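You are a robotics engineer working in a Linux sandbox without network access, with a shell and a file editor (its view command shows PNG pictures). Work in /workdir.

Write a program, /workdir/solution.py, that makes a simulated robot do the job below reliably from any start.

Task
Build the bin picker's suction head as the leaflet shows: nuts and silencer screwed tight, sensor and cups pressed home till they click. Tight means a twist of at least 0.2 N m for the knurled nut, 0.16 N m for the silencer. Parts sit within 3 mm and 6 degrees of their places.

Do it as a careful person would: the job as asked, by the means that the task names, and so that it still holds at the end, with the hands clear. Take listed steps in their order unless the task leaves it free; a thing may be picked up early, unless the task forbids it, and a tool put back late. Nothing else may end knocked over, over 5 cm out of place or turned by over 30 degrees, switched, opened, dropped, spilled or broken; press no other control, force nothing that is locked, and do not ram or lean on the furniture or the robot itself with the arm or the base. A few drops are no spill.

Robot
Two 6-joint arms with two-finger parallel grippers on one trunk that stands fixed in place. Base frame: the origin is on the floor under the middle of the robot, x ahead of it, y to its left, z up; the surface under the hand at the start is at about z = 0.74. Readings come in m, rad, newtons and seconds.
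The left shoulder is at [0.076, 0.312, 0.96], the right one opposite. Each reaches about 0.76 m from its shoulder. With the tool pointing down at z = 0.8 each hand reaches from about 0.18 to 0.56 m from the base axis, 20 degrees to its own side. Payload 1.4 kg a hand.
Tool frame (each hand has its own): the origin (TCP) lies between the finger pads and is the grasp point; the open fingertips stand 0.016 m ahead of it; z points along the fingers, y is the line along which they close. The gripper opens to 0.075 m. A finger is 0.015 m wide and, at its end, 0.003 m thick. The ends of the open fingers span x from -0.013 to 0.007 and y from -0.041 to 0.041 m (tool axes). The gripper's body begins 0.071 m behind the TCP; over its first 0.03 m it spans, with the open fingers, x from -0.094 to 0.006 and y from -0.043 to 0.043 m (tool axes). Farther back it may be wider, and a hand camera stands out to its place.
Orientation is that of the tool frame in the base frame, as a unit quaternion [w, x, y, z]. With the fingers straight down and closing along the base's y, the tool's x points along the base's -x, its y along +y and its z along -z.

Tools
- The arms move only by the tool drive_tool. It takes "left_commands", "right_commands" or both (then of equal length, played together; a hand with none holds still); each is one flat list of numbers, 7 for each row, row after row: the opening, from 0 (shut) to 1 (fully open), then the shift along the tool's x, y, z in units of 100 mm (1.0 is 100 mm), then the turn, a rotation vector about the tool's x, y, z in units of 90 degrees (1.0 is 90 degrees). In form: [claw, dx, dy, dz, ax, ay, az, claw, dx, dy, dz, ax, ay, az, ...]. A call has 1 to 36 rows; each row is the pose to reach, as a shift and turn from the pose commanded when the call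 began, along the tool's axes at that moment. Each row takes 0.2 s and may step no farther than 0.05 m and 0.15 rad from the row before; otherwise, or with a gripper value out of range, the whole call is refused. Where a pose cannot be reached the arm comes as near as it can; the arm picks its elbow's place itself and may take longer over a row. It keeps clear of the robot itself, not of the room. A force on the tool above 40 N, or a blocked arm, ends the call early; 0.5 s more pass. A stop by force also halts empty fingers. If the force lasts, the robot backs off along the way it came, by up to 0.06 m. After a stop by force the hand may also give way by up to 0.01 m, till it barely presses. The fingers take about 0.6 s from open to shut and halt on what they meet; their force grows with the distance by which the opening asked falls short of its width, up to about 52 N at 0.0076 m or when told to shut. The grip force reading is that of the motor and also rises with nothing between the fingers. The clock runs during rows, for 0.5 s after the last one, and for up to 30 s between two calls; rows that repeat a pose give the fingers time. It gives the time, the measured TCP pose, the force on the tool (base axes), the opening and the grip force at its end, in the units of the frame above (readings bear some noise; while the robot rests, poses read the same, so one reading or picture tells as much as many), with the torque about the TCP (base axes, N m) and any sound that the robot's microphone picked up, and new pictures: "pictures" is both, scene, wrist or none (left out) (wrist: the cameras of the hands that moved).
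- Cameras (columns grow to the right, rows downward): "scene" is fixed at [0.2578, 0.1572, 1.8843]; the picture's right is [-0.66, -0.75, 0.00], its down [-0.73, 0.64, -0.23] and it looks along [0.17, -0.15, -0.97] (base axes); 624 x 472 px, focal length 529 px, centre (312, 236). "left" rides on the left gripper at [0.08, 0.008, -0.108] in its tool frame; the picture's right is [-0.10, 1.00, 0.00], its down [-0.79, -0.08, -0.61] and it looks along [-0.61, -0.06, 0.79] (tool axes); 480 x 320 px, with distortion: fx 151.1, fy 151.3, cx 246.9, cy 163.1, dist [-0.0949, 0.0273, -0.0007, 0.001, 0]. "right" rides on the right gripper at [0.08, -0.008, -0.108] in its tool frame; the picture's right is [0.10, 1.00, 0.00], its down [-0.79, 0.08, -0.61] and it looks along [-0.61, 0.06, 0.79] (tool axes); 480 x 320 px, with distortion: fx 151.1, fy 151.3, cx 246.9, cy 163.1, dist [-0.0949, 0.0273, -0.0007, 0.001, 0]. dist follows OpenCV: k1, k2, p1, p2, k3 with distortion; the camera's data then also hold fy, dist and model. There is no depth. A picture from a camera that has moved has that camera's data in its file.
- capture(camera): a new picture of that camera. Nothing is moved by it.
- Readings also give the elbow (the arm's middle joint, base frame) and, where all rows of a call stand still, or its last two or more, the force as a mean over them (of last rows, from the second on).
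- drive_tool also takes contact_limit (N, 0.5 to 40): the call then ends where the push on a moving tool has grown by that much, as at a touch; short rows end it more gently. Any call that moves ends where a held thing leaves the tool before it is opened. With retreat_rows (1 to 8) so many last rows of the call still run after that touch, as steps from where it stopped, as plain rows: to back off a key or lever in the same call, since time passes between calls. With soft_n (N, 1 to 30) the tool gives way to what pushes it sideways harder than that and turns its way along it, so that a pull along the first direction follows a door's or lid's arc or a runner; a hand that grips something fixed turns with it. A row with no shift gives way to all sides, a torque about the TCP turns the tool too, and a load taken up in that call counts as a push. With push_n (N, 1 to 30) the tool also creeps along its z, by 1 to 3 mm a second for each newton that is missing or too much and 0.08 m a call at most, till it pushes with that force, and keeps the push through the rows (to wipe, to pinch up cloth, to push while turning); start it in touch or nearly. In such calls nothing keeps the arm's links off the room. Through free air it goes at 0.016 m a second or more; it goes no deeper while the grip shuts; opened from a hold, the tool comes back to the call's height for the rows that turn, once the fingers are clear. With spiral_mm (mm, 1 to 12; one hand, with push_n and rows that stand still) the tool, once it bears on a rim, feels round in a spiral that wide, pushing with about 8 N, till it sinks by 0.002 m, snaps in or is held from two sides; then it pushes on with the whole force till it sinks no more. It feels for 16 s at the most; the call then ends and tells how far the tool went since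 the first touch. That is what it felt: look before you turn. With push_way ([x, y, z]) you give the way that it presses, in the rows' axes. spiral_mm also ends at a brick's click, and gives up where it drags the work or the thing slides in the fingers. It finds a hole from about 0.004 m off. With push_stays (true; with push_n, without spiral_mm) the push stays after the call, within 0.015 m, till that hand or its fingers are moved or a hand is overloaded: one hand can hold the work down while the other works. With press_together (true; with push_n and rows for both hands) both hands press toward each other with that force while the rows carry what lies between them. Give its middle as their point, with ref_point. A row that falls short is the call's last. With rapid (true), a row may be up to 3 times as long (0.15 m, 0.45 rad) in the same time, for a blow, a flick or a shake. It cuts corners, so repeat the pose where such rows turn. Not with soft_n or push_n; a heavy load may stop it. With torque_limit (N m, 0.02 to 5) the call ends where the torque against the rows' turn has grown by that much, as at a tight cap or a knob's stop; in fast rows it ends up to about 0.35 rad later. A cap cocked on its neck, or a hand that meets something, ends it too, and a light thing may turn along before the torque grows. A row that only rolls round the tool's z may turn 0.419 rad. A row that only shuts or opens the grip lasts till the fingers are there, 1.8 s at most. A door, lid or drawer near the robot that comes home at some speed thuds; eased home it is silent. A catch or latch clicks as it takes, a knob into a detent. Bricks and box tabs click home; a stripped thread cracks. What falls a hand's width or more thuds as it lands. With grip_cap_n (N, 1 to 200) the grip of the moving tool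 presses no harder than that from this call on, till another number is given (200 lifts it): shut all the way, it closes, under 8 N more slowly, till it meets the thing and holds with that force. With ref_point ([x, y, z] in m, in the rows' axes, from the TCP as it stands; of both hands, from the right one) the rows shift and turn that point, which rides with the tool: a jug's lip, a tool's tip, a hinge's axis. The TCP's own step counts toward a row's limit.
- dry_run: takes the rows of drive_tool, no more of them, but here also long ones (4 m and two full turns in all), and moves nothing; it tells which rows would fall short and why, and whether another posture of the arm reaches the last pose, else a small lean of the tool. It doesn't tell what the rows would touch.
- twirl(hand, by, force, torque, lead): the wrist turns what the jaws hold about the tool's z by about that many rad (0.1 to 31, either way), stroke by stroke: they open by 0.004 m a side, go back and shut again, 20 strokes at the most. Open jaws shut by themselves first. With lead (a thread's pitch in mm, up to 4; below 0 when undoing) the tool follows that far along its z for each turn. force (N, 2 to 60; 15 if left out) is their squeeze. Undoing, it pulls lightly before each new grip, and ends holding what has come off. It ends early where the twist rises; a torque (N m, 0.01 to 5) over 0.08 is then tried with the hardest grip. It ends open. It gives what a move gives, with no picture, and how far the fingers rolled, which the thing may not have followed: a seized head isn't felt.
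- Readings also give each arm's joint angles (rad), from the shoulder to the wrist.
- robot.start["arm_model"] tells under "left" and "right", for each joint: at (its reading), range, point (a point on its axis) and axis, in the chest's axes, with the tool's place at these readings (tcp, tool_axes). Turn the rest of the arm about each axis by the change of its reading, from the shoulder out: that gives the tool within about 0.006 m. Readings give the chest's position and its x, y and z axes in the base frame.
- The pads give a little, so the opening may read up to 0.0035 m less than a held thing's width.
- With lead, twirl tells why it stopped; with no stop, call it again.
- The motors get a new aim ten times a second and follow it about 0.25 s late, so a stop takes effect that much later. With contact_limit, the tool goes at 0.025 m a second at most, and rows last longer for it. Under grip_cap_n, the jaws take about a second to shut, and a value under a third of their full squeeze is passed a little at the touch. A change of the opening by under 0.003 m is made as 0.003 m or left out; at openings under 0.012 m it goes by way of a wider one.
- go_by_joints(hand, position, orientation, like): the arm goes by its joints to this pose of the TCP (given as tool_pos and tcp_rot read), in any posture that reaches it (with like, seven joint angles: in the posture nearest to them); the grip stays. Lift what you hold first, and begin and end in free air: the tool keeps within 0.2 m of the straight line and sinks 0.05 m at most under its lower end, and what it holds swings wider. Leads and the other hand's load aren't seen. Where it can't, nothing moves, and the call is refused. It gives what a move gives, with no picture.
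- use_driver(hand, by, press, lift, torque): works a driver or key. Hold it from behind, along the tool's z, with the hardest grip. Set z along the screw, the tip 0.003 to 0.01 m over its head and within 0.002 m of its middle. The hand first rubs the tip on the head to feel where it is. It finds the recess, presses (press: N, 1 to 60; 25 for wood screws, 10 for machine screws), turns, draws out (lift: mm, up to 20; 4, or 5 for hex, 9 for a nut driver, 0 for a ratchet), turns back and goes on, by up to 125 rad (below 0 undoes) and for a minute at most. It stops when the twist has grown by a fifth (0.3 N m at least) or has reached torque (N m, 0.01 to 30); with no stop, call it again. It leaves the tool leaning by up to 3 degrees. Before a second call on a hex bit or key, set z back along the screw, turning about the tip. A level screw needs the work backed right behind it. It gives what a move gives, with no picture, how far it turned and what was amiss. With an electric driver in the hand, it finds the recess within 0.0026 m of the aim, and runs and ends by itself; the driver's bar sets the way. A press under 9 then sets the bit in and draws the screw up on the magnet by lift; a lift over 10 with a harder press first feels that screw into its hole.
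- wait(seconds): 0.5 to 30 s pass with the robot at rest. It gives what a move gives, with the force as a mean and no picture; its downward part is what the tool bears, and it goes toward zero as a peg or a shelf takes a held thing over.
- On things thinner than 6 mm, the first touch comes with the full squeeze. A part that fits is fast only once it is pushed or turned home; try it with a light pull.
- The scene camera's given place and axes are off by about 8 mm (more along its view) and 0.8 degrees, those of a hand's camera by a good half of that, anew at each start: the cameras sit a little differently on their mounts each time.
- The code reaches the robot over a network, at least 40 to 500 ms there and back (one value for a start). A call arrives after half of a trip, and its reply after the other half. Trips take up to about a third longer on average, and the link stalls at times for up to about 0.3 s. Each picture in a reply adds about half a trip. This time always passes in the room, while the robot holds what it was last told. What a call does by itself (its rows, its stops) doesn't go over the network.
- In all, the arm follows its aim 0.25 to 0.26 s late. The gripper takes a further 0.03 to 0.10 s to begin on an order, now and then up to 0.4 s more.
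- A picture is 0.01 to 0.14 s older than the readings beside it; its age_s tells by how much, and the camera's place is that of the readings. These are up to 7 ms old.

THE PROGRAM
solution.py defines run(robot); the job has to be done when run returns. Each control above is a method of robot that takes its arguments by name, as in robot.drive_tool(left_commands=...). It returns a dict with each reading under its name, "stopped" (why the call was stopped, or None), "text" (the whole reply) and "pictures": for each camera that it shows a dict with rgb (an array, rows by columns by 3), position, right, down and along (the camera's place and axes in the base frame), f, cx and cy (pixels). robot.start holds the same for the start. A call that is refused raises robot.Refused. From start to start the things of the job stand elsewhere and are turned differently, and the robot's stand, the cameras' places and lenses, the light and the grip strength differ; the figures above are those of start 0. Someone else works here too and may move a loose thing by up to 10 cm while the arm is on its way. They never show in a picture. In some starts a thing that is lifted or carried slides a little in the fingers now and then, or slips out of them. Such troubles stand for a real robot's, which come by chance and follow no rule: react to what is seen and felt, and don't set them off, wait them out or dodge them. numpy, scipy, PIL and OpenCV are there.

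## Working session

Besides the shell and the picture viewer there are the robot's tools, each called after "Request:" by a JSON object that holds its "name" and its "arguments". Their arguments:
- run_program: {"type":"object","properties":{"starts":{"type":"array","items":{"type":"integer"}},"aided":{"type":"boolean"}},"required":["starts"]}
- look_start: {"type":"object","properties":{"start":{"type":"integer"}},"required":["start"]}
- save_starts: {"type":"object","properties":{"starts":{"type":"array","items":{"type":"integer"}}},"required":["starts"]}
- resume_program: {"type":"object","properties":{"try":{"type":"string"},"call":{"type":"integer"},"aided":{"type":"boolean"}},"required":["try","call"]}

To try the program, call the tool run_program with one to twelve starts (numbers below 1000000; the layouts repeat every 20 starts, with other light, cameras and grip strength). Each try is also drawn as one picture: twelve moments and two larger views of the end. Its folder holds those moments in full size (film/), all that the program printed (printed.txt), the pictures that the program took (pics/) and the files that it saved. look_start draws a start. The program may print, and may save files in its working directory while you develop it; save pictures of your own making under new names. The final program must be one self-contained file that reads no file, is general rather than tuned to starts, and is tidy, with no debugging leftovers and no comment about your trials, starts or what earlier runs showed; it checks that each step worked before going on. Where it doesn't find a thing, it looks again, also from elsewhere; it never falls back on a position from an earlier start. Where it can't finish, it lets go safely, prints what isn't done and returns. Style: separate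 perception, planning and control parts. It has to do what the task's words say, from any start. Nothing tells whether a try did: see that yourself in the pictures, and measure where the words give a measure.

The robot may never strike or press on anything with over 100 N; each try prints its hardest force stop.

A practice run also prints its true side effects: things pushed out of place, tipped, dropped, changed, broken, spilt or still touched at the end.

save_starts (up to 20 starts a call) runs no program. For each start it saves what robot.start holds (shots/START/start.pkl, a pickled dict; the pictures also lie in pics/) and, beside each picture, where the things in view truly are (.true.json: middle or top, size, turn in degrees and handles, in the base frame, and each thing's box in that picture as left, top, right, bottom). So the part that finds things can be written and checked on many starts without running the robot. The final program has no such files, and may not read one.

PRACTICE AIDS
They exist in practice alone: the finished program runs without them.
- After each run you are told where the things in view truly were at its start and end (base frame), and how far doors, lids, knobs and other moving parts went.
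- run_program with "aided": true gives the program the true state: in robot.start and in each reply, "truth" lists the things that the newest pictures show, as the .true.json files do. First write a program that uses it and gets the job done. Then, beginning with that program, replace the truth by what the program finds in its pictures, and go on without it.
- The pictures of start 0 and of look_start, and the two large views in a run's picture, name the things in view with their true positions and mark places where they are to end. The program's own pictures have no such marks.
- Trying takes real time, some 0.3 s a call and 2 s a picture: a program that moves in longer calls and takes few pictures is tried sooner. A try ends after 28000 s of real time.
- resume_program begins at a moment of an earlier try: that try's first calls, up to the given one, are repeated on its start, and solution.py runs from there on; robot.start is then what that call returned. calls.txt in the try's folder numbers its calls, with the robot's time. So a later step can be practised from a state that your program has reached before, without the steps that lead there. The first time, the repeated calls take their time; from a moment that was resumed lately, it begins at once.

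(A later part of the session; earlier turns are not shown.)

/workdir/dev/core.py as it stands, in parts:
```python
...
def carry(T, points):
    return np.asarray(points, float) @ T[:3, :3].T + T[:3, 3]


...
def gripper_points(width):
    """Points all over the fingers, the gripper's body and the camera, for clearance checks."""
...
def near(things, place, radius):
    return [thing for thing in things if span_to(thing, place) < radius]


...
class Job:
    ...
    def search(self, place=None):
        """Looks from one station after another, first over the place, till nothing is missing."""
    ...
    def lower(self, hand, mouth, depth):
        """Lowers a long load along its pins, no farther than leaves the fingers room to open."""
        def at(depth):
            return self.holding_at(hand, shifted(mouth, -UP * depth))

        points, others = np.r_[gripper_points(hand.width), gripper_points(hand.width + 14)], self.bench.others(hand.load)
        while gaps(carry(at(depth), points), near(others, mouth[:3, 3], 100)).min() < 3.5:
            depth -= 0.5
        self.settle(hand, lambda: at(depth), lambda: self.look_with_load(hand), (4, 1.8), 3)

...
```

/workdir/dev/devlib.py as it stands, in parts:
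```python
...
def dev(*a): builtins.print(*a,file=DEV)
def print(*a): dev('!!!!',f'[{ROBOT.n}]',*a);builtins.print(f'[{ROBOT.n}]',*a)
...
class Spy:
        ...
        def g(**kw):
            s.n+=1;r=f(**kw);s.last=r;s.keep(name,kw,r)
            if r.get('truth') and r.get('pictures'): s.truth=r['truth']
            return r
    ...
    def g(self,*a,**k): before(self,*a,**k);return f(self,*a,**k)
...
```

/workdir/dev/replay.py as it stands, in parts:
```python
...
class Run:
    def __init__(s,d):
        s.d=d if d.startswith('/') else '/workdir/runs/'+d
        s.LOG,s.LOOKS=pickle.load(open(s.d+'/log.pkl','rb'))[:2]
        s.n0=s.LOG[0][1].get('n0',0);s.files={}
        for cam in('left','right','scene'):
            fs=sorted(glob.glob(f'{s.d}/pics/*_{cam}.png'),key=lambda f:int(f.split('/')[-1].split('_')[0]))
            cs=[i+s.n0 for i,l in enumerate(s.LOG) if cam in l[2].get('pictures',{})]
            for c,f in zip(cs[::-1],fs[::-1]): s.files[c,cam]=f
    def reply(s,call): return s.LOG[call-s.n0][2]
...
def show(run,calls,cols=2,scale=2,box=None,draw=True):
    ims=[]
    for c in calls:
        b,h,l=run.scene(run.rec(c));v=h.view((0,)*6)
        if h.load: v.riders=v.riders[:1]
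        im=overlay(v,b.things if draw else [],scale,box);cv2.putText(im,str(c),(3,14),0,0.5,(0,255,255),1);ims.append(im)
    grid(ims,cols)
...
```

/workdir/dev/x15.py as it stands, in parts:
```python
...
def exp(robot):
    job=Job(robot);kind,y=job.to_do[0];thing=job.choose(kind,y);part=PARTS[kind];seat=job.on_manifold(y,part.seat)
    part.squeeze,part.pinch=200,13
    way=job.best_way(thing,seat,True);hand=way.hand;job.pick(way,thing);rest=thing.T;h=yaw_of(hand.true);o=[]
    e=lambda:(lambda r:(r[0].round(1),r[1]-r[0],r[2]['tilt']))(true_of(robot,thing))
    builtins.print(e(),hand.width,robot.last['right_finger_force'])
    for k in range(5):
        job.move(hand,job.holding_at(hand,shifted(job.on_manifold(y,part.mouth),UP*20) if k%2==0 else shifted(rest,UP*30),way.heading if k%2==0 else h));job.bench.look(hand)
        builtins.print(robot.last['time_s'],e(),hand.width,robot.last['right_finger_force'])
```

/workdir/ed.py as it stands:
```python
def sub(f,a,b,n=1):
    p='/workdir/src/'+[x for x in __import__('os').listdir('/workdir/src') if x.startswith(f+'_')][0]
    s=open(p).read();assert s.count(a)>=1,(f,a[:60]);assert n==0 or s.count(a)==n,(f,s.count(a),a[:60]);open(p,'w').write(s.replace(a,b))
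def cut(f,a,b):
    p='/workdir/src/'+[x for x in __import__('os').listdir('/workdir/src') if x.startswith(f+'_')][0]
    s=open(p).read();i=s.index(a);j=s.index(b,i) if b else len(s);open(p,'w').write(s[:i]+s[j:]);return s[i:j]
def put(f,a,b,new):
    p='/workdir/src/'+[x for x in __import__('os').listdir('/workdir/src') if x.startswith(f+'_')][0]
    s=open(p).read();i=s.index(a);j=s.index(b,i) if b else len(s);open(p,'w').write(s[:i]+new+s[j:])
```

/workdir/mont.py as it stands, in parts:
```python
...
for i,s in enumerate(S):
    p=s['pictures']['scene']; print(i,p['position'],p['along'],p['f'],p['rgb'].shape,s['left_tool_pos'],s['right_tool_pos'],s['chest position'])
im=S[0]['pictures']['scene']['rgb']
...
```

View /workdir/runs/041_start124/film.png

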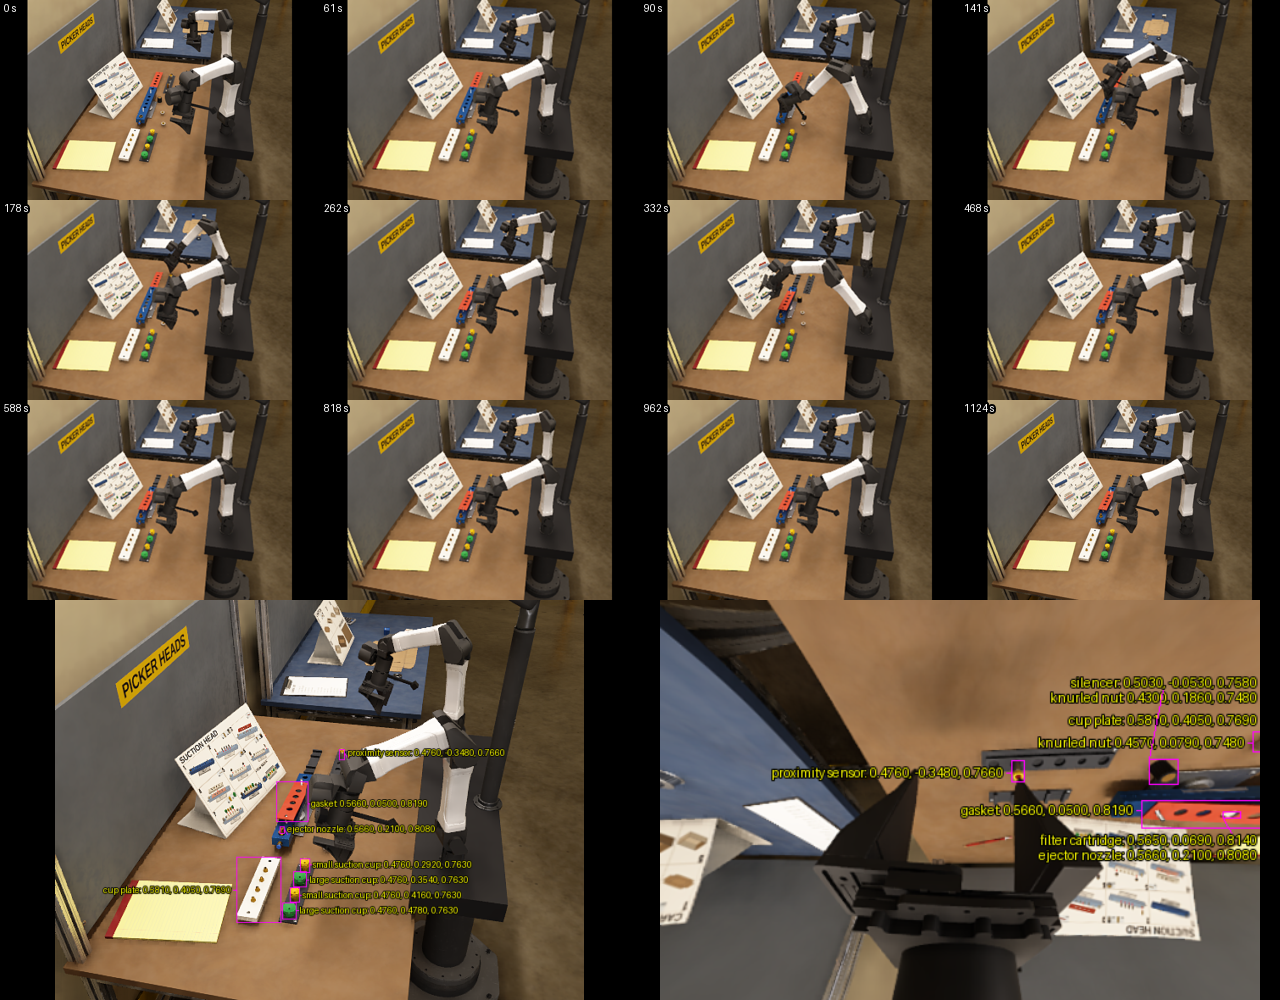

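```bash
cd /workdir/dev; export OMP_NUM_THREADS=1 OPENBLAS_NUM_THREADS=1; python3 replay.py 041_start124 2 3 "(140,100,350,240)" -66 67 68 69 70 71; python3 - <<'EOF'
from replay import *
R=Run('041_start124')
for c in range(62,72):
    r=R.reply(c);print(c,np.array(r['right_tool_pos'])*1e3,r['right_width'],r['right_finger_force'],r['right_wrist_force'],r.get('heard'),[(t['name'][:6],(np.array(t['centre'])*1e3).round().tolist(),t['tilt']) for t in r.get('truth',[]) if t['name'][:3] in('fil','gas')] if r.get('pictures') else '')
EOF
```

```text
62 [574.5 -309.0 784.2] 0.0177 51.9 [-2.0, 0.9, 1.2] None [('filter', [565.0, 109.0, 801.0], 0), ('filter', [566.0, 30.0, 801.0], 0), ('filter', [565.0, -11.0, 801.0], 0), ('gasket', [581.0, -304.0, 756.0], 0)]
63 [559.5 62.5 887.4] 0.0177 51.7 [-1.9, -2.7, -1.1] None [('filter', [565.0, 109.0, 801.0], 0), ('filter', [565.0, 69.0, 801.0], 0), ('filter', [566.0, 30.0, 801.0], 0), ('filter', [565.0, -11.0, 801.0], 0), ('gasket', [569.0, 51.0, 861.0], 1)]
64 [554.2 63.3 865.7] 0.0177 52.4 [-0.9, -1.7, -0.8] None [('filter', [565.0, 109.0, 801.0], 0), ('filter', [565.0, 69.0, 801.0], 0), ('filter', [566.0, 30.0, 801.0], 0), ('filter', [565.0, -11.0, 801.0], 0), ('gasket', [564.0, 50.0, 840.0], 1)]
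65 [554.4 62.3 853.2] 0.0177 52.1 [3.2, 3.1, 0.7] None [('filter', [565.0, 109.0, 801.0], 0), ('filter', [565.0, 69.0, 801.0], 0), ('filter', [566.0, 30.0, 801.0], 0), ('filter', [565.0, -11.0, 801.0], 0), ('gasket', [565.0, 49.0, 827.0], 1)]
66 [554.9 62.4 848.8] 0.0177 51.9 [0.9, -0.1, 1.0] None [('filter', [565.0, 109.0, 801.0], 0), ('filter', [565.0, 69.0, 801.0], 0), ('filter', [566.0, 30.0, 801.0], 0), ('filter', [565.0, -11.0, 801.0], 0), ('gasket', [565.0, 49.0, 824.0], 1)]
67 [556.2 61.8 845.7] 0.0177 51.8 [-2.3, -1.8, -0.5] None [('filter', [565.0, 109.0, 801.0], 0), ('filter', [565.0, 69.0, 801.0], 0), ('filter', [566.0, 30.0, 801.0], 0), ('filter', [565.0, -11.0, 801.0], 0), ('gasket', [565.0, 50.0, 820.0], 0)]
68 [555.5 63.8 850.8] 0.0276 0.0 [1.2, -0.7, -6.4] None [('filter', [565.0, 109.0, 801.0], 0), ('filter', [565.0, 72.0, 807.0], 18), ('filter', [566.0, 28.0, 806.0], 15), ('filter', [565.0, -11.0, 801.0], 0), ('gasket', [565.0, 51.0, 820.0], 2)]
69 [556.2 64.2 852.8] 0.0294 0.0 [-1.6, -1.9, -8.6] None [('filter', [565.0, 109.0, 801.0], 0), ('filter', [565.0, 72.0, 809.0], 21), ('filter', [566.0, 28.0, 807.0], 17), ('filter', [565.0, -11.0, 801.0], 0), ('gasket', [565.0, 51.0, 821.0], 2)]
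70 [336.3 -430.5 954.4] 0.0316 0.0 [-1.3, 0.7, -0.5] None 
71 [336.4 -430.5 954.5] 0.0316 0.1 [-1.1, 1.5, -0.6] None [('filter', [565.0, 109.0, 801.0], 0), ('filter', [565.0, 69.0, 814.0], 51), ('filter', [566.0, 29.0, 801.0], 0), ('filter', [565.0, -11.0, 801.0], 0), ('gasket', [566.0, 50.0, 819.0], 5)]Traceback (most recent call last):
  File "/workdir/dev/replay.py", line 51, in <module>
    show(Run(sys.argv[1]),[abs(int(a)) for a in sys.argv[5:]],int(sys.argv[2]),int(sys.argv[3]),eval(sys.argv[4]),not sys.argv[5].startswith('-'))
    ~~~~^^^^^^^^^^^^^^^^^^^^^^^^^^^^^^^^^^^^^^^^^^^^^^^^^^^^^^^^^^^^^^^^^^^^^^^^^^^^^^^^^^^^^^^^^^^^^^^^^^^^^^^^^^^^^^^^^^^^^^^^^^^^^^^^^^^^^^^^^^
  File "/workdir/dev/replay.py", line 46, in show
    b,h,l=run.scene(run.rec(c));v=h.view((0,)*6)
                    ~~~~~~~^^^
  File "/workdir/dev/replay.py", line 17, in rec
    def rec(s,call): return [r for r in s.LOOKS if r['call']==call][-1]
                            ~~~~~~~~~~~~~~~~~~~~~~~~~~~~~~~~~~~~~~~^^^^
IndexError: list index out of range
```

View /workdir/v/c.png

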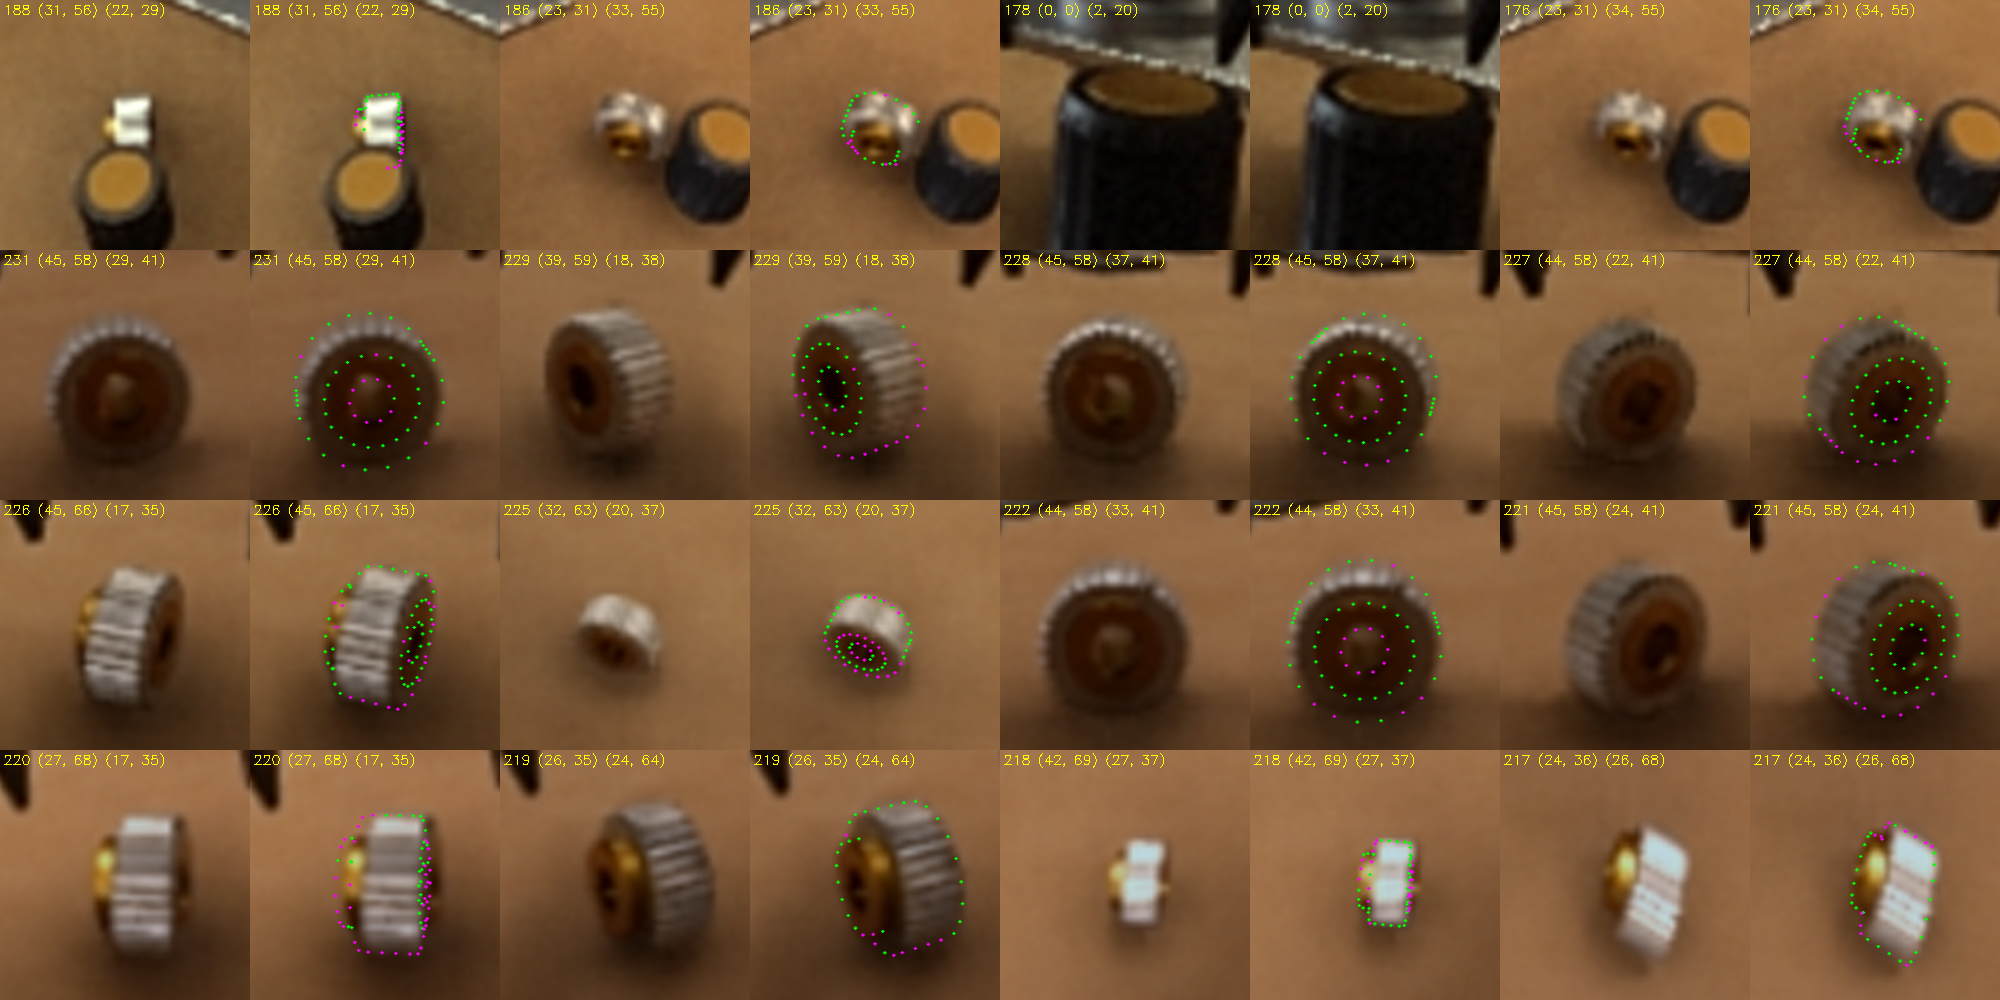

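```bash
cd /workdir/dev; export OMP_NUM_THREADS=1 OPENBLAS_NUM_THREADS=1; python3 replay.py 041_start124 2 4 "(140,90,350,220)" -62 66 67 68; cat > g9.py <<'EOF'
from replay import *
import re
for d in sorted(glob.glob('/workdir/runs/03[23]_*')+glob.glob('/workdir/runs/04[1-9]_*')):
    try: R=Run(d)
    except Exception: continue
    L=[r for r in R.LOOKS if r['load'] is not None and r['things'][r['load']][0]=='gasket']
    if not L: continue
    r=L[-1];P=gripper_points(r['width']);tip=carry(r['true'],P)[:,2].min();g=r['true']@r.get('grip2',r['grip'])
    g0=L[0]['true']@L[0]['grip'];t0=carry(L[0]['true'],P)[:,2].min()
    n=R.reply(r['call']+1);s=r['side']
    tr=[t for t in R.reply(r['call'])['truth'] if t['name']=='gasket'][0]
    dz=(n[s+'_tool_pos'][2]-R.reply(r['call'])[s+'_tool_pos'][2])*1e3
    print(d[-12:],r['call'],f"tip {tip:.1f} foot {g[2,3]:.1f} true {tr['centre'][2]*1e3-2:.0f} below {g[2,3]-tip:.1f} first {g0[2,3]-t0:.1f} lean {np.degrees(np.arccos(-r['true'][2,2])):.0f} w {n[s+'_width']*1e3:.1f} dz {dz:.1f} F {R.reply(r['call'])[s+'_wrist_force']}",[t['tilt'] for t in n['truth'] if t['name'][:3]=='fil'])
EOF
python3 g9.py
```

```text
032_start100 78 tip 816.4 foot 818.5 true 818 below 2.1 first 2.1 lean 49 w 31.7 dz 31.5 F [2.4, 2.5, -0.4] [0, 0, 0, 0]
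032_start101 62 tip 818.2 foot 817.1 true 817 below -1.1 first -1.0 lean 51 w 31.6 dz 32.1 F [-2.4, -2.3, -0.9] [0, 0, 0, 0]
032_start102 63 tip 817.4 foot 818.7 true 819 below 1.3 first 1.1 lean 47 w 31.5 dz 32.0 F [-8.5, -8.5, -0.1] [0, 0, 0, 0]
032_start103 71 tip 816.2 foot 818.5 true 819 below 2.3 first 1.9 lean 48 w 31.6 dz 31.0 F [3.2, 1.5, -1.6] [0, 0, 0, 0]
032_start104 58 tip 818.7 foot 819.3 true 819 below 0.6 first 0.5 lean 43 w 31.6 dz 29.5 F [-3.7, -2.0, 0.3] [0, 0, 0, 0]
032_start106 59 tip 815.6 foot 817.1 true 817 below 1.5 first 1.1 lean 47 w 31.6 dz 30.8 F [0.6, 0.3, 0.0] [0, 0, 0, 0]
032_start107 58 tip 819.4 foot 818.6 true 819 below -0.9 first -0.9 lean 50 w 31.7 dz 32.1 F [-0.6, -1.1, 0.5] [0, 0, 0, 0]
032_start108 72 tip 816.5 foot 818.6 true 818 below 2.1 first 1.8 lean 51 w 31.7 dz 30.9 F [4.8, 4.8, -1.2] [0, 0, 0, 0]
/032_start85 90 tip 816.1 foot 818.7 true 819 below 2.6 first 2.4 lean 48 w 31.7 dz 31.8 F [10.2, 8.2, -1.4] [0, 0, 0, 0]
033_start109 62 tip 816.2 foot 817.0 true 817 below 0.7 first 0.6 lean 48 w 31.5 dz 31.6 F [0.8, 0.5, -0.6] [0, 0, 0, 0]
033_start110 59 tip 818.7 foot 819.2 true 819 below 0.5 first 0.7 lean 51 w 31.6 dz 31.8 F [0.0, -1.5, -0.6] [0, 0, 0, 0]
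033_start111 62 tip 817.3 foot 817.0 true 817 below -0.2 first -0.3 lean 50 w 31.5 dz 29.9 F [-0.3, -1.1, -0.2] [0, 0, 0, 0]
033_start112 87 tip 817.9 foot 820.2 true 820 below 2.3 first 2.3 lean 48 w 31.7 dz 32.5 F [2.1, 2.8, -0.4] [0, 0, 0, 0]
033_start113 61 tip 818.6 foot 819.5 true 819 below 0.9 first 0.8 lean 48 w 31.7 dz 30.3 F [-1.8, -2.6, -1.5] [0, 0, 0, 0]
033_start114 66 tip 818.8 foot 819.3 true 819 below 0.5 first 0.6 lean 43 w 31.6 dz 32.2 F [2.0, 1.8, -0.4] [0, 0, 0, 0]
033_start115 86 tip 816.6 foot 818.1 true 818 below 1.5 first 1.4 lean 45 w 31.7 dz 29.9 F [0.3, 1.4, -2.4] [0, 0, 0, 0]
033_start116 71 tip 818.6 foot 821.3 true 821 below 2.7 first 2.9 lean 50 w 31.6 dz 30.9 F [-1.6, -1.1, -0.9] [0, 0, 0, 0]
033_start117 63 tip 818.2 foot 819.9 true 820 below 1.6 first 1.5 lean 45 w 31.8 dz 29.9 F [-1.8, -1.9, -1.4] [0, 0, 0, 0]
033_start118 62 tip 818.7 foot 820.4 true 820 below 1.7 first 1.7 lean 48 w 31.6 dz 29.2 F [0.1, -1.0, -0.4] [0, 0, 0, 0]
033_start119 57 tip 817.1 foot 817.1 true 817 below 0.0 first -0.4 lean 46 w 31.7 dz 29.4 F [5.7, 6.6, -0.8] [0, 0, 0, 0]
s/033_start5 106 tip 818.6 foot 820.6 true 821 below 2.0 first 2.0 lean 48 w 31.7 dz 32.0 F [-6.8, -6.7, -0.3] [0, 0, 0, 0]
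041_start120 62 tip 817.0 foot 818.1 true 818 below 1.1 first 1.1 lean 48 w 31.7 dz 30.8 F [-1.4, -0.2, -2.0] [0, 0, 0, 0]
041_start121 66 tip 819.1 foot 821.0 true 821 below 1.9 first 1.7 lean 51 w 31.6 dz 31.3 F [1.7, 1.1, -1.0] [0, 0, 0, 0]
041_start122 68 tip 818.3 foot 819.3 true 819 below 0.9 first 0.9 lean 48 w 31.5 dz 29.7 F [0.7, -0.6, 0.0] [0, 0, 0, 0]
041_start123 61 tip 816.6 foot 817.8 true 818 below 1.2 first 1.1 lean 45 w 31.6 dz 31.5 F [-1.5, -0.7, -1.3] [0, 0, 0, 0]
041_start124 67 tip 817.2 foot 818.0 true 818 below 0.8 first 0.8 lean 42 w 27.6 dz 5.1 F [-2.3, -1.8, -0.5] [0, 18, 15, 0]
041_start125 96 tip 816.8 foot 818.2 true 818 below 1.4 first 1.4 lean 48 w 31.6 dz 33.0 F [-0.6, -1.3, -1.4] [0, 0, 0, 0]
041_start126 70 tip 816.7 foot 814.9 true 815 below -1.8 first -2.2 lean 48 w 31.6 dz 30.5 F [7.8, 7.0, -1.8] [0, 0, 0, 0]
041_start127 59 tip 817.4 foot 818.8 true 819 below 1.5 first 1.4 lean 51 w 31.7 dz 30.4 F [-0.8, -1.4, -1.1] [0, 0, 0, 0]
041_start128 64 tip 817.4 foot 818.6 true 818 below 1.3 first 1.5 lean 51 w 31.7 dz 31.0 F [8.6, 8.3, -2.1] [0, 0, 0, 0]
041_start129 67 tip 817.6 foot 819.8 true 820 below 2.2 first 1.6 lean 44 w 31.6 dz 28.8 F [2.7, 2.9, -1.2] [0, 0, 0, 0]
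041_start130 61 tip 818.3 foot 818.8 true 819 below 0.5 first 0.2 lean 51 w 31.5 dz 29.5 F [-1.4, -2.1, 0.4] [0, 0, 0, 0]
041_start131 59 tip 816.5 foot 817.0 true 817 below 0.6 first 1.0 lean 50 w 31.6 dz 31.3 F [-5.8, -3.8, -2.3] [0, 0, 0, 0]
```

View /workdir/v/c.png

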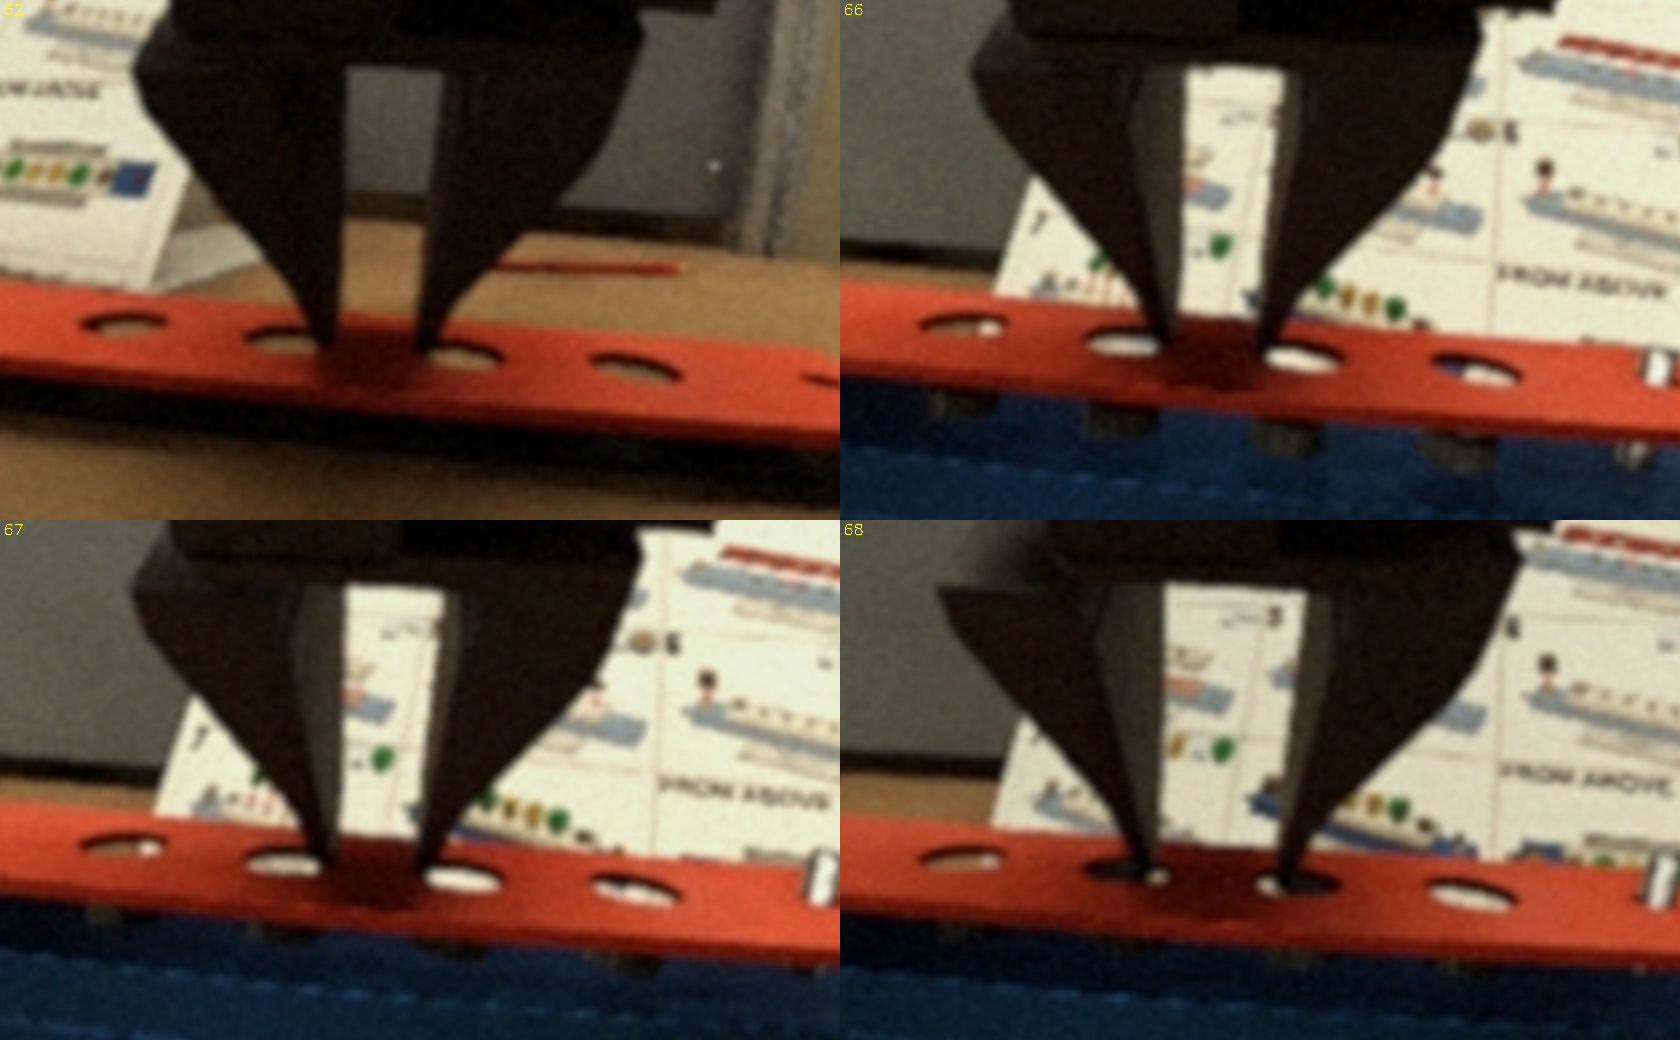

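```bash
cd /workdir; python3 - <<'EOF'
import sys; sys.path.insert(0,'/workdir')
from ed import *
sub('g',"near(others, mouth[:3, 3], 100)).min() < 3.5:","near(others, mouth[:3, 3], 100)).min() < 7:")
EOF
cd dev; export OMP_NUM_THREADS=1 OPENBLAS_NUM_THREADS=1; cat > sl3.py <<'EOF'
import glob,re,os
n=0
for f in sorted(glob.glob('/workdir/runs/*/dev.txt')):
    L=open(f).read().splitlines();kind=None;picks=0;ev=[]
    for l in L:
        m=re.match(r'---- pick ([a-z ]+) \[',l)
        if m: kind=m[1];picks+=1
        if 'STOP' in l and 'left the tool' in l: ev.append((kind,re.match(r'\[(\d+)\] . (\w+)',l).groups(),re.search(r'row (\d+)',l)[1],picks))
        if 'has left the' in l: ev.append((kind,l[:60]))
    if picks>8: print(f.split('/')[-2][:3]+':'+f.split('/')[-2][9:],end=' ') if not ev else print('\n',f.split('/')[-2],picks,ev)
    elif ev: print('\n',f.split('/')[-2],picks,ev)
EOF
python3 sl3.py; python3 - <<'EOF'
from replay import *
R=Run('041_start126')
for c in (327,328,329,330):
    r=R.reply(c);print(c,[t for t in r.get('truth',[]) if 'sensor' in t['name']])
show(R,[325,327,328,329],2,2,None,False)
EOF
```

```text
018:1 018:3 
 019_start0 9 [('plate', ('63', 'move'), '10', 7), ('nut', ('127', 'screw_down'), '16', 9)]

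 019_start1 8 [('nut', ('138', 'screw_down'), '19', 8)]
019:16 
 019_start2 8 [('nut', ('131', 'screw_down'), '17', 8)]
019:4 
 019_start6 8 [('nut', ('142', 'screw_down'), '18', 8)]
019:7 
 019_start8 8 [('nut', ('124', 'screw_down'), '19', 8)]

 022_start0 8 [('nut', ('139', 'screw_down'), '15', 8), ('nut', ('147', 'screw_down'), '19', 8), ('nut', ('155', 'screw_down'), '16', 8), ('nut', ('160', 'screw_down'), '16', 8), ('nut', ('165', 'screw_down'), '16', 8), ('nut', ('170', 'screw_down'), '16', 8)]

 022_start1 8 [('nut', ('153', 'screw_down'), '15', 8), ('nut', ('159', 'screw_down'), '12', 8), ('nut', ('167', 'screw_down'), '14', 8), ('nut', ('173', 'screw_down'), '15', 8), ('nut', ('181', 'screw_down'), '12', 8), ('nut', ('188', 'screw_down'), '12', 8)]

 022_start10 15 [('nut', ('122', 'screw_down'), '19', 8), ('nut', ('127', 'screw_down'), '18', 8), ('nut', ('133', 'screw_down'), '19', 8), ('nut', ('141', 'screw_down'), '13', 8), ('nut', ('147', 'screw_down'), '13', 8)]
022:11 
 022_start12 8 [('nut', ('142', 'screw_down'), '17', 8), ('nut', ('148', 'screw_down'), '15', 8), ('nut', ('154', 'screw_down'), '14', 8), ('nut', ('161', 'screw_down'), '15', 8), ('nut', ('169', 'screw_down'), '14', 8), ('nut', ('175', 'screw_down'), '14', 8)]

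 022_start13 9 [('nut', ('85', 'move'), '8', 8), ('nut', ('139', 'screw_down'), '16', 9), ('nut', ('144', 'screw_down'), '16', 9), ('nut', ('150', 'screw_down'), '16', 9), ('nut', ('155', 'screw_down'), '16', 9), ('nut', ('161', 'screw_down'), '16', 9)]
022:2 
 022_start6 8 [('nut', ('131', 'screw_down'), '18', 8), ('nut', ('138', 'screw_down'), '14', 8), ('nut', ('146', 'screw_down'), '14', 8), ('nut', ('153', 'screw_down'), '14', 8), ('nut', ('161', 'screw_down'), '14', 8), ('nut', ('169', 'screw_down'), '15', 8)]

 022_start8 8 [('nut', ('133', 'screw_down'), '17', 8), ('nut', ('138', 'screw_down'), '14', 8), ('nut', ('145', 'screw_down'), '14', 8), ('nut', ('150', 'screw_down'), '15', 8), ('nut', ('155', 'screw_down'), '14', 8), ('nut', ('160', 'screw_down'), '15', 8)]

 022_start9 12 [('nut', ('193', 'screw_down'), '19', 9)]
024:0 024:1 024:12 024:13 024:14 024:16 
 024_start17 16 [('nut', ('79', 'move'), '9', 8)]
024:6 
 024_start8 16 [('nut', ('173', 'move'), '8', 9)]
024:9 
 026_start8 3 [('nut', ('173', 'move'), '8', 1)]
032:100 032:101 032:102 032:103 032:104 032:106 032:107 032:108 032:85 033:109 033:110 033:111 033:112 
 033_start113 10 [('nut', ('157', 'move'), '9', 9)]
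033:114 033:115 
 033_start116 11 [('nut', ('93', 'move'), '7', 9)]
033:117 033:118 033:119 033:5 
 034_start113 1 [('nut', ('164', 'move'), '7', 1)]

 035_start113 1 [('nut', ('157', 'move'), '9', 1)]
040:116 041:120 041:121 041:122 041:123 041:125 
 041_start126 12 [('gasket', ('59', 'move'), '9', 6), ('sensor', ('326', 'move'), '6', 12)]
041:127 
 041_start128 16 [('sensor', ('340', 'move'), '5', 11)]
041:129 041:130 041:131 327 [{'name': 'proximity sensor', 'centre': [0.5, -0.349, 0.757], 'size': [0.018, 0.018, 0.044], 'yaw': -99.0, 'tilt': 116, 'foot_top_z': [0.738, 0.776]}]
328 [{'name': 'proximity sensor', 'centre': [0.5, -0.349, 0.757], 'size': [0.018, 0.018, 0.044], 'yaw': -99.0, 'tilt': 116, 'foot_top_z': [0.738, 0.776]}]
329 [{'name': 'proximity sensor', 'centre': [0.5, -0.349, 0.757], 'size': [0.018, 0.018, 0.044], 'yaw': -99.0, 'tilt': 116, 'foot_top_z': [0.738, 0.776]}]
330 [{'name': 'proximity sensor', 'centre': [0.5, -0.349, 0.757], 'size': [0.018, 0.018, 0.044], 'yaw': -99.0, 'tilt': 116, 'foot_top_z': [0.738, 0.776]}]
```

View /workdir/v/c.png

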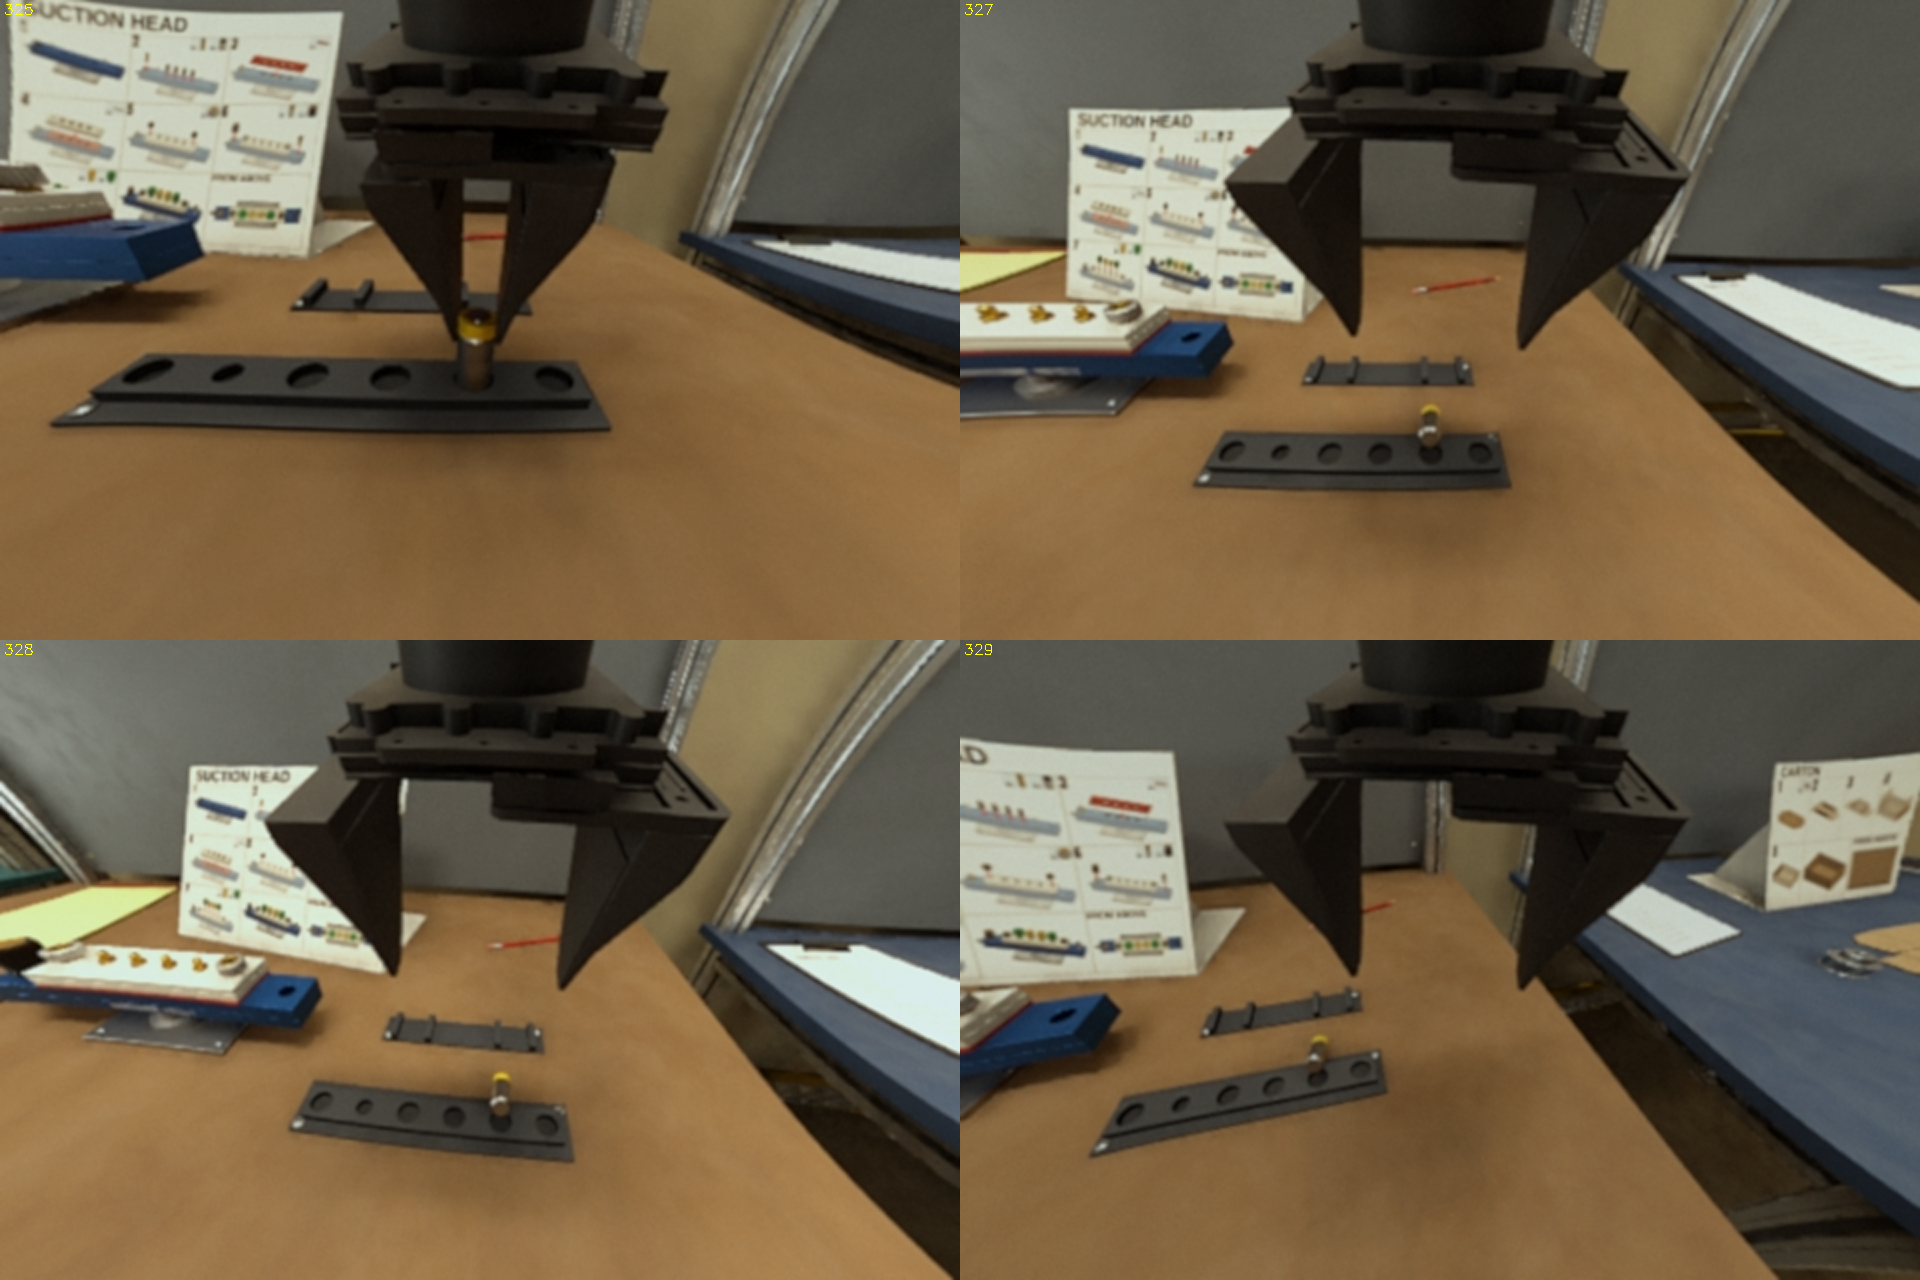

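```bash
cd /workdir; cat dev/tours.py; cat src/a_geometry.py | sed -n 1,200p
```

```text
def truly(job,robot,thing,stance=None):
    r=true_of(robot,thing);d=r[0]-r[1];t=r[2]['tilt']
    thing.lay(stance or ('nut' if t<45 else 'upturned nut' if t>135 else 'lying nut'),shifted(thing.T,np.r_[d[:2],TABLE-thing.place[2]]))
    builtins.print(robot.n,'truly',r[0],t,r[2]['yaw'])
def tour(job,robot,thing,heads=((-60,42),(-20,36),(20,48),(60,42))):
    for hand in job.hands:
        side=np.sign(hand.arm.base[1]);place=thing.place;heading=hand.arm.bearing(place)
        over=within_reach(hand.arm,pose(np.r_[place[:2],TABLE+170]-rot(UP*heading)[:,0]*40,tool_axes(heading,20*DEG)))
        for T in (job.station(hand,*STATIONS[0]),over):
            job.go(hand,T,75);job.bench.look(hand)
        for h,l in heads:
            T=pinching(place+UP*43,h*DEG,l*DEG)
            if awkwardness(hand.arm,T,gripper_points(41),job.bench.others(thing))<8:
                job.go(hand,T,41);job.bench.look(hand)
"""Builds the bin picker's suction head with two arms, guided by their wrist cameras.

Lengths are in millimetres, angles in radians unless named otherwise, poses are 4 x 4 matrices
in the robot's base frame.
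"""
import cv2
import numpy as np
from scipy.spatial import ConvexHull
from scipy.spatial.transform import Rotation

DEG = np.pi / 180
UP = np.array([0.0, 0.0, 1.0])
TABLE = 740.0


class Trouble(Exception):
    """A step did not work."""


class Stopped(Trouble):
    """An arm did not get to the end of its move."""


class Lost(Trouble):
    """A thing is no longer at the place where it was believed to be."""

    def __init__(self, message, place):
        super().__init__(message)
        self.place = place


# ======================================================================================
# Geometry
# ======================================================================================

def rot(vector):
    return cv2.Rodrigues(np.asarray(vector, float))[0]


def rotvec(matrix):
    return Rotation.from_matrix(matrix).as_rotvec()


def pose(place=(0, 0, 0), axes=np.eye(3)):
    T = np.eye(4)
    T[:3, :3], T[:3, 3] = axes, place
    return T


def inverse(T):
    return pose(-T[:3, :3].T @ T[:3, 3], T[:3, :3].T)


def carry(T, points):
    return np.asarray(points, float) @ T[:3, :3].T + T[:3, 3]


def shifted(T, shift):
    return pose(T[:3, 3] + shift, T[:3, :3])


def twisted(T, twist, pivot=None):
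    """T turned by twist[3:] about the pivot (its own origin by default), then shifted by twist[:3]."""
    pivot = T[:3, 3] if pivot is None else pivot
    R = rot(twist[3:])
    return pose(pivot + R @ (T[:3, 3] - pivot) + twist[:3], R @ T[:3, :3])


def turned(T, angle, pivot):
    """T turned about the vertical through the pivot."""
    return twisted(T, np.r_[0, 0, 0, 0, 0, angle], pivot)


def difference(A, B):
    """The twist that takes B to A."""
    return np.r_[A[:3, 3] - B[:3, 3], rotvec(A[:3, :3] @ B[:3, :3].T)]


def norm(vector):
    return float(np.linalg.norm(vector))


def wrap(angle):
    return (angle + np.pi) % (2 * np.pi) - np.pi


def yaw_of(T):
    return np.arctan2(-T[0, 1], T[1, 1])


def tilt_of(T):
    return np.arccos(np.clip(T[2, 2], -1, 1))


def tool_axes(heading, lean):
    """Fingers down, leaning forward along the heading, with the jaws closing level."""
    return rot(UP * heading) @ rot([0, -lean, 0]) @ np.diag([-1.0, 1.0, -1.0])


def between(A, B, step, turn):
    """Poses along the straight way from A (left out) to B."""
    twist = difference(B, A)
    n = int(max(1, np.ceil(norm(twist[:3]) / step), np.ceil(norm(twist[3:]) / turn)))
    return [twisted(A, twist * k / n) for k in range(1, n + 1)]
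```

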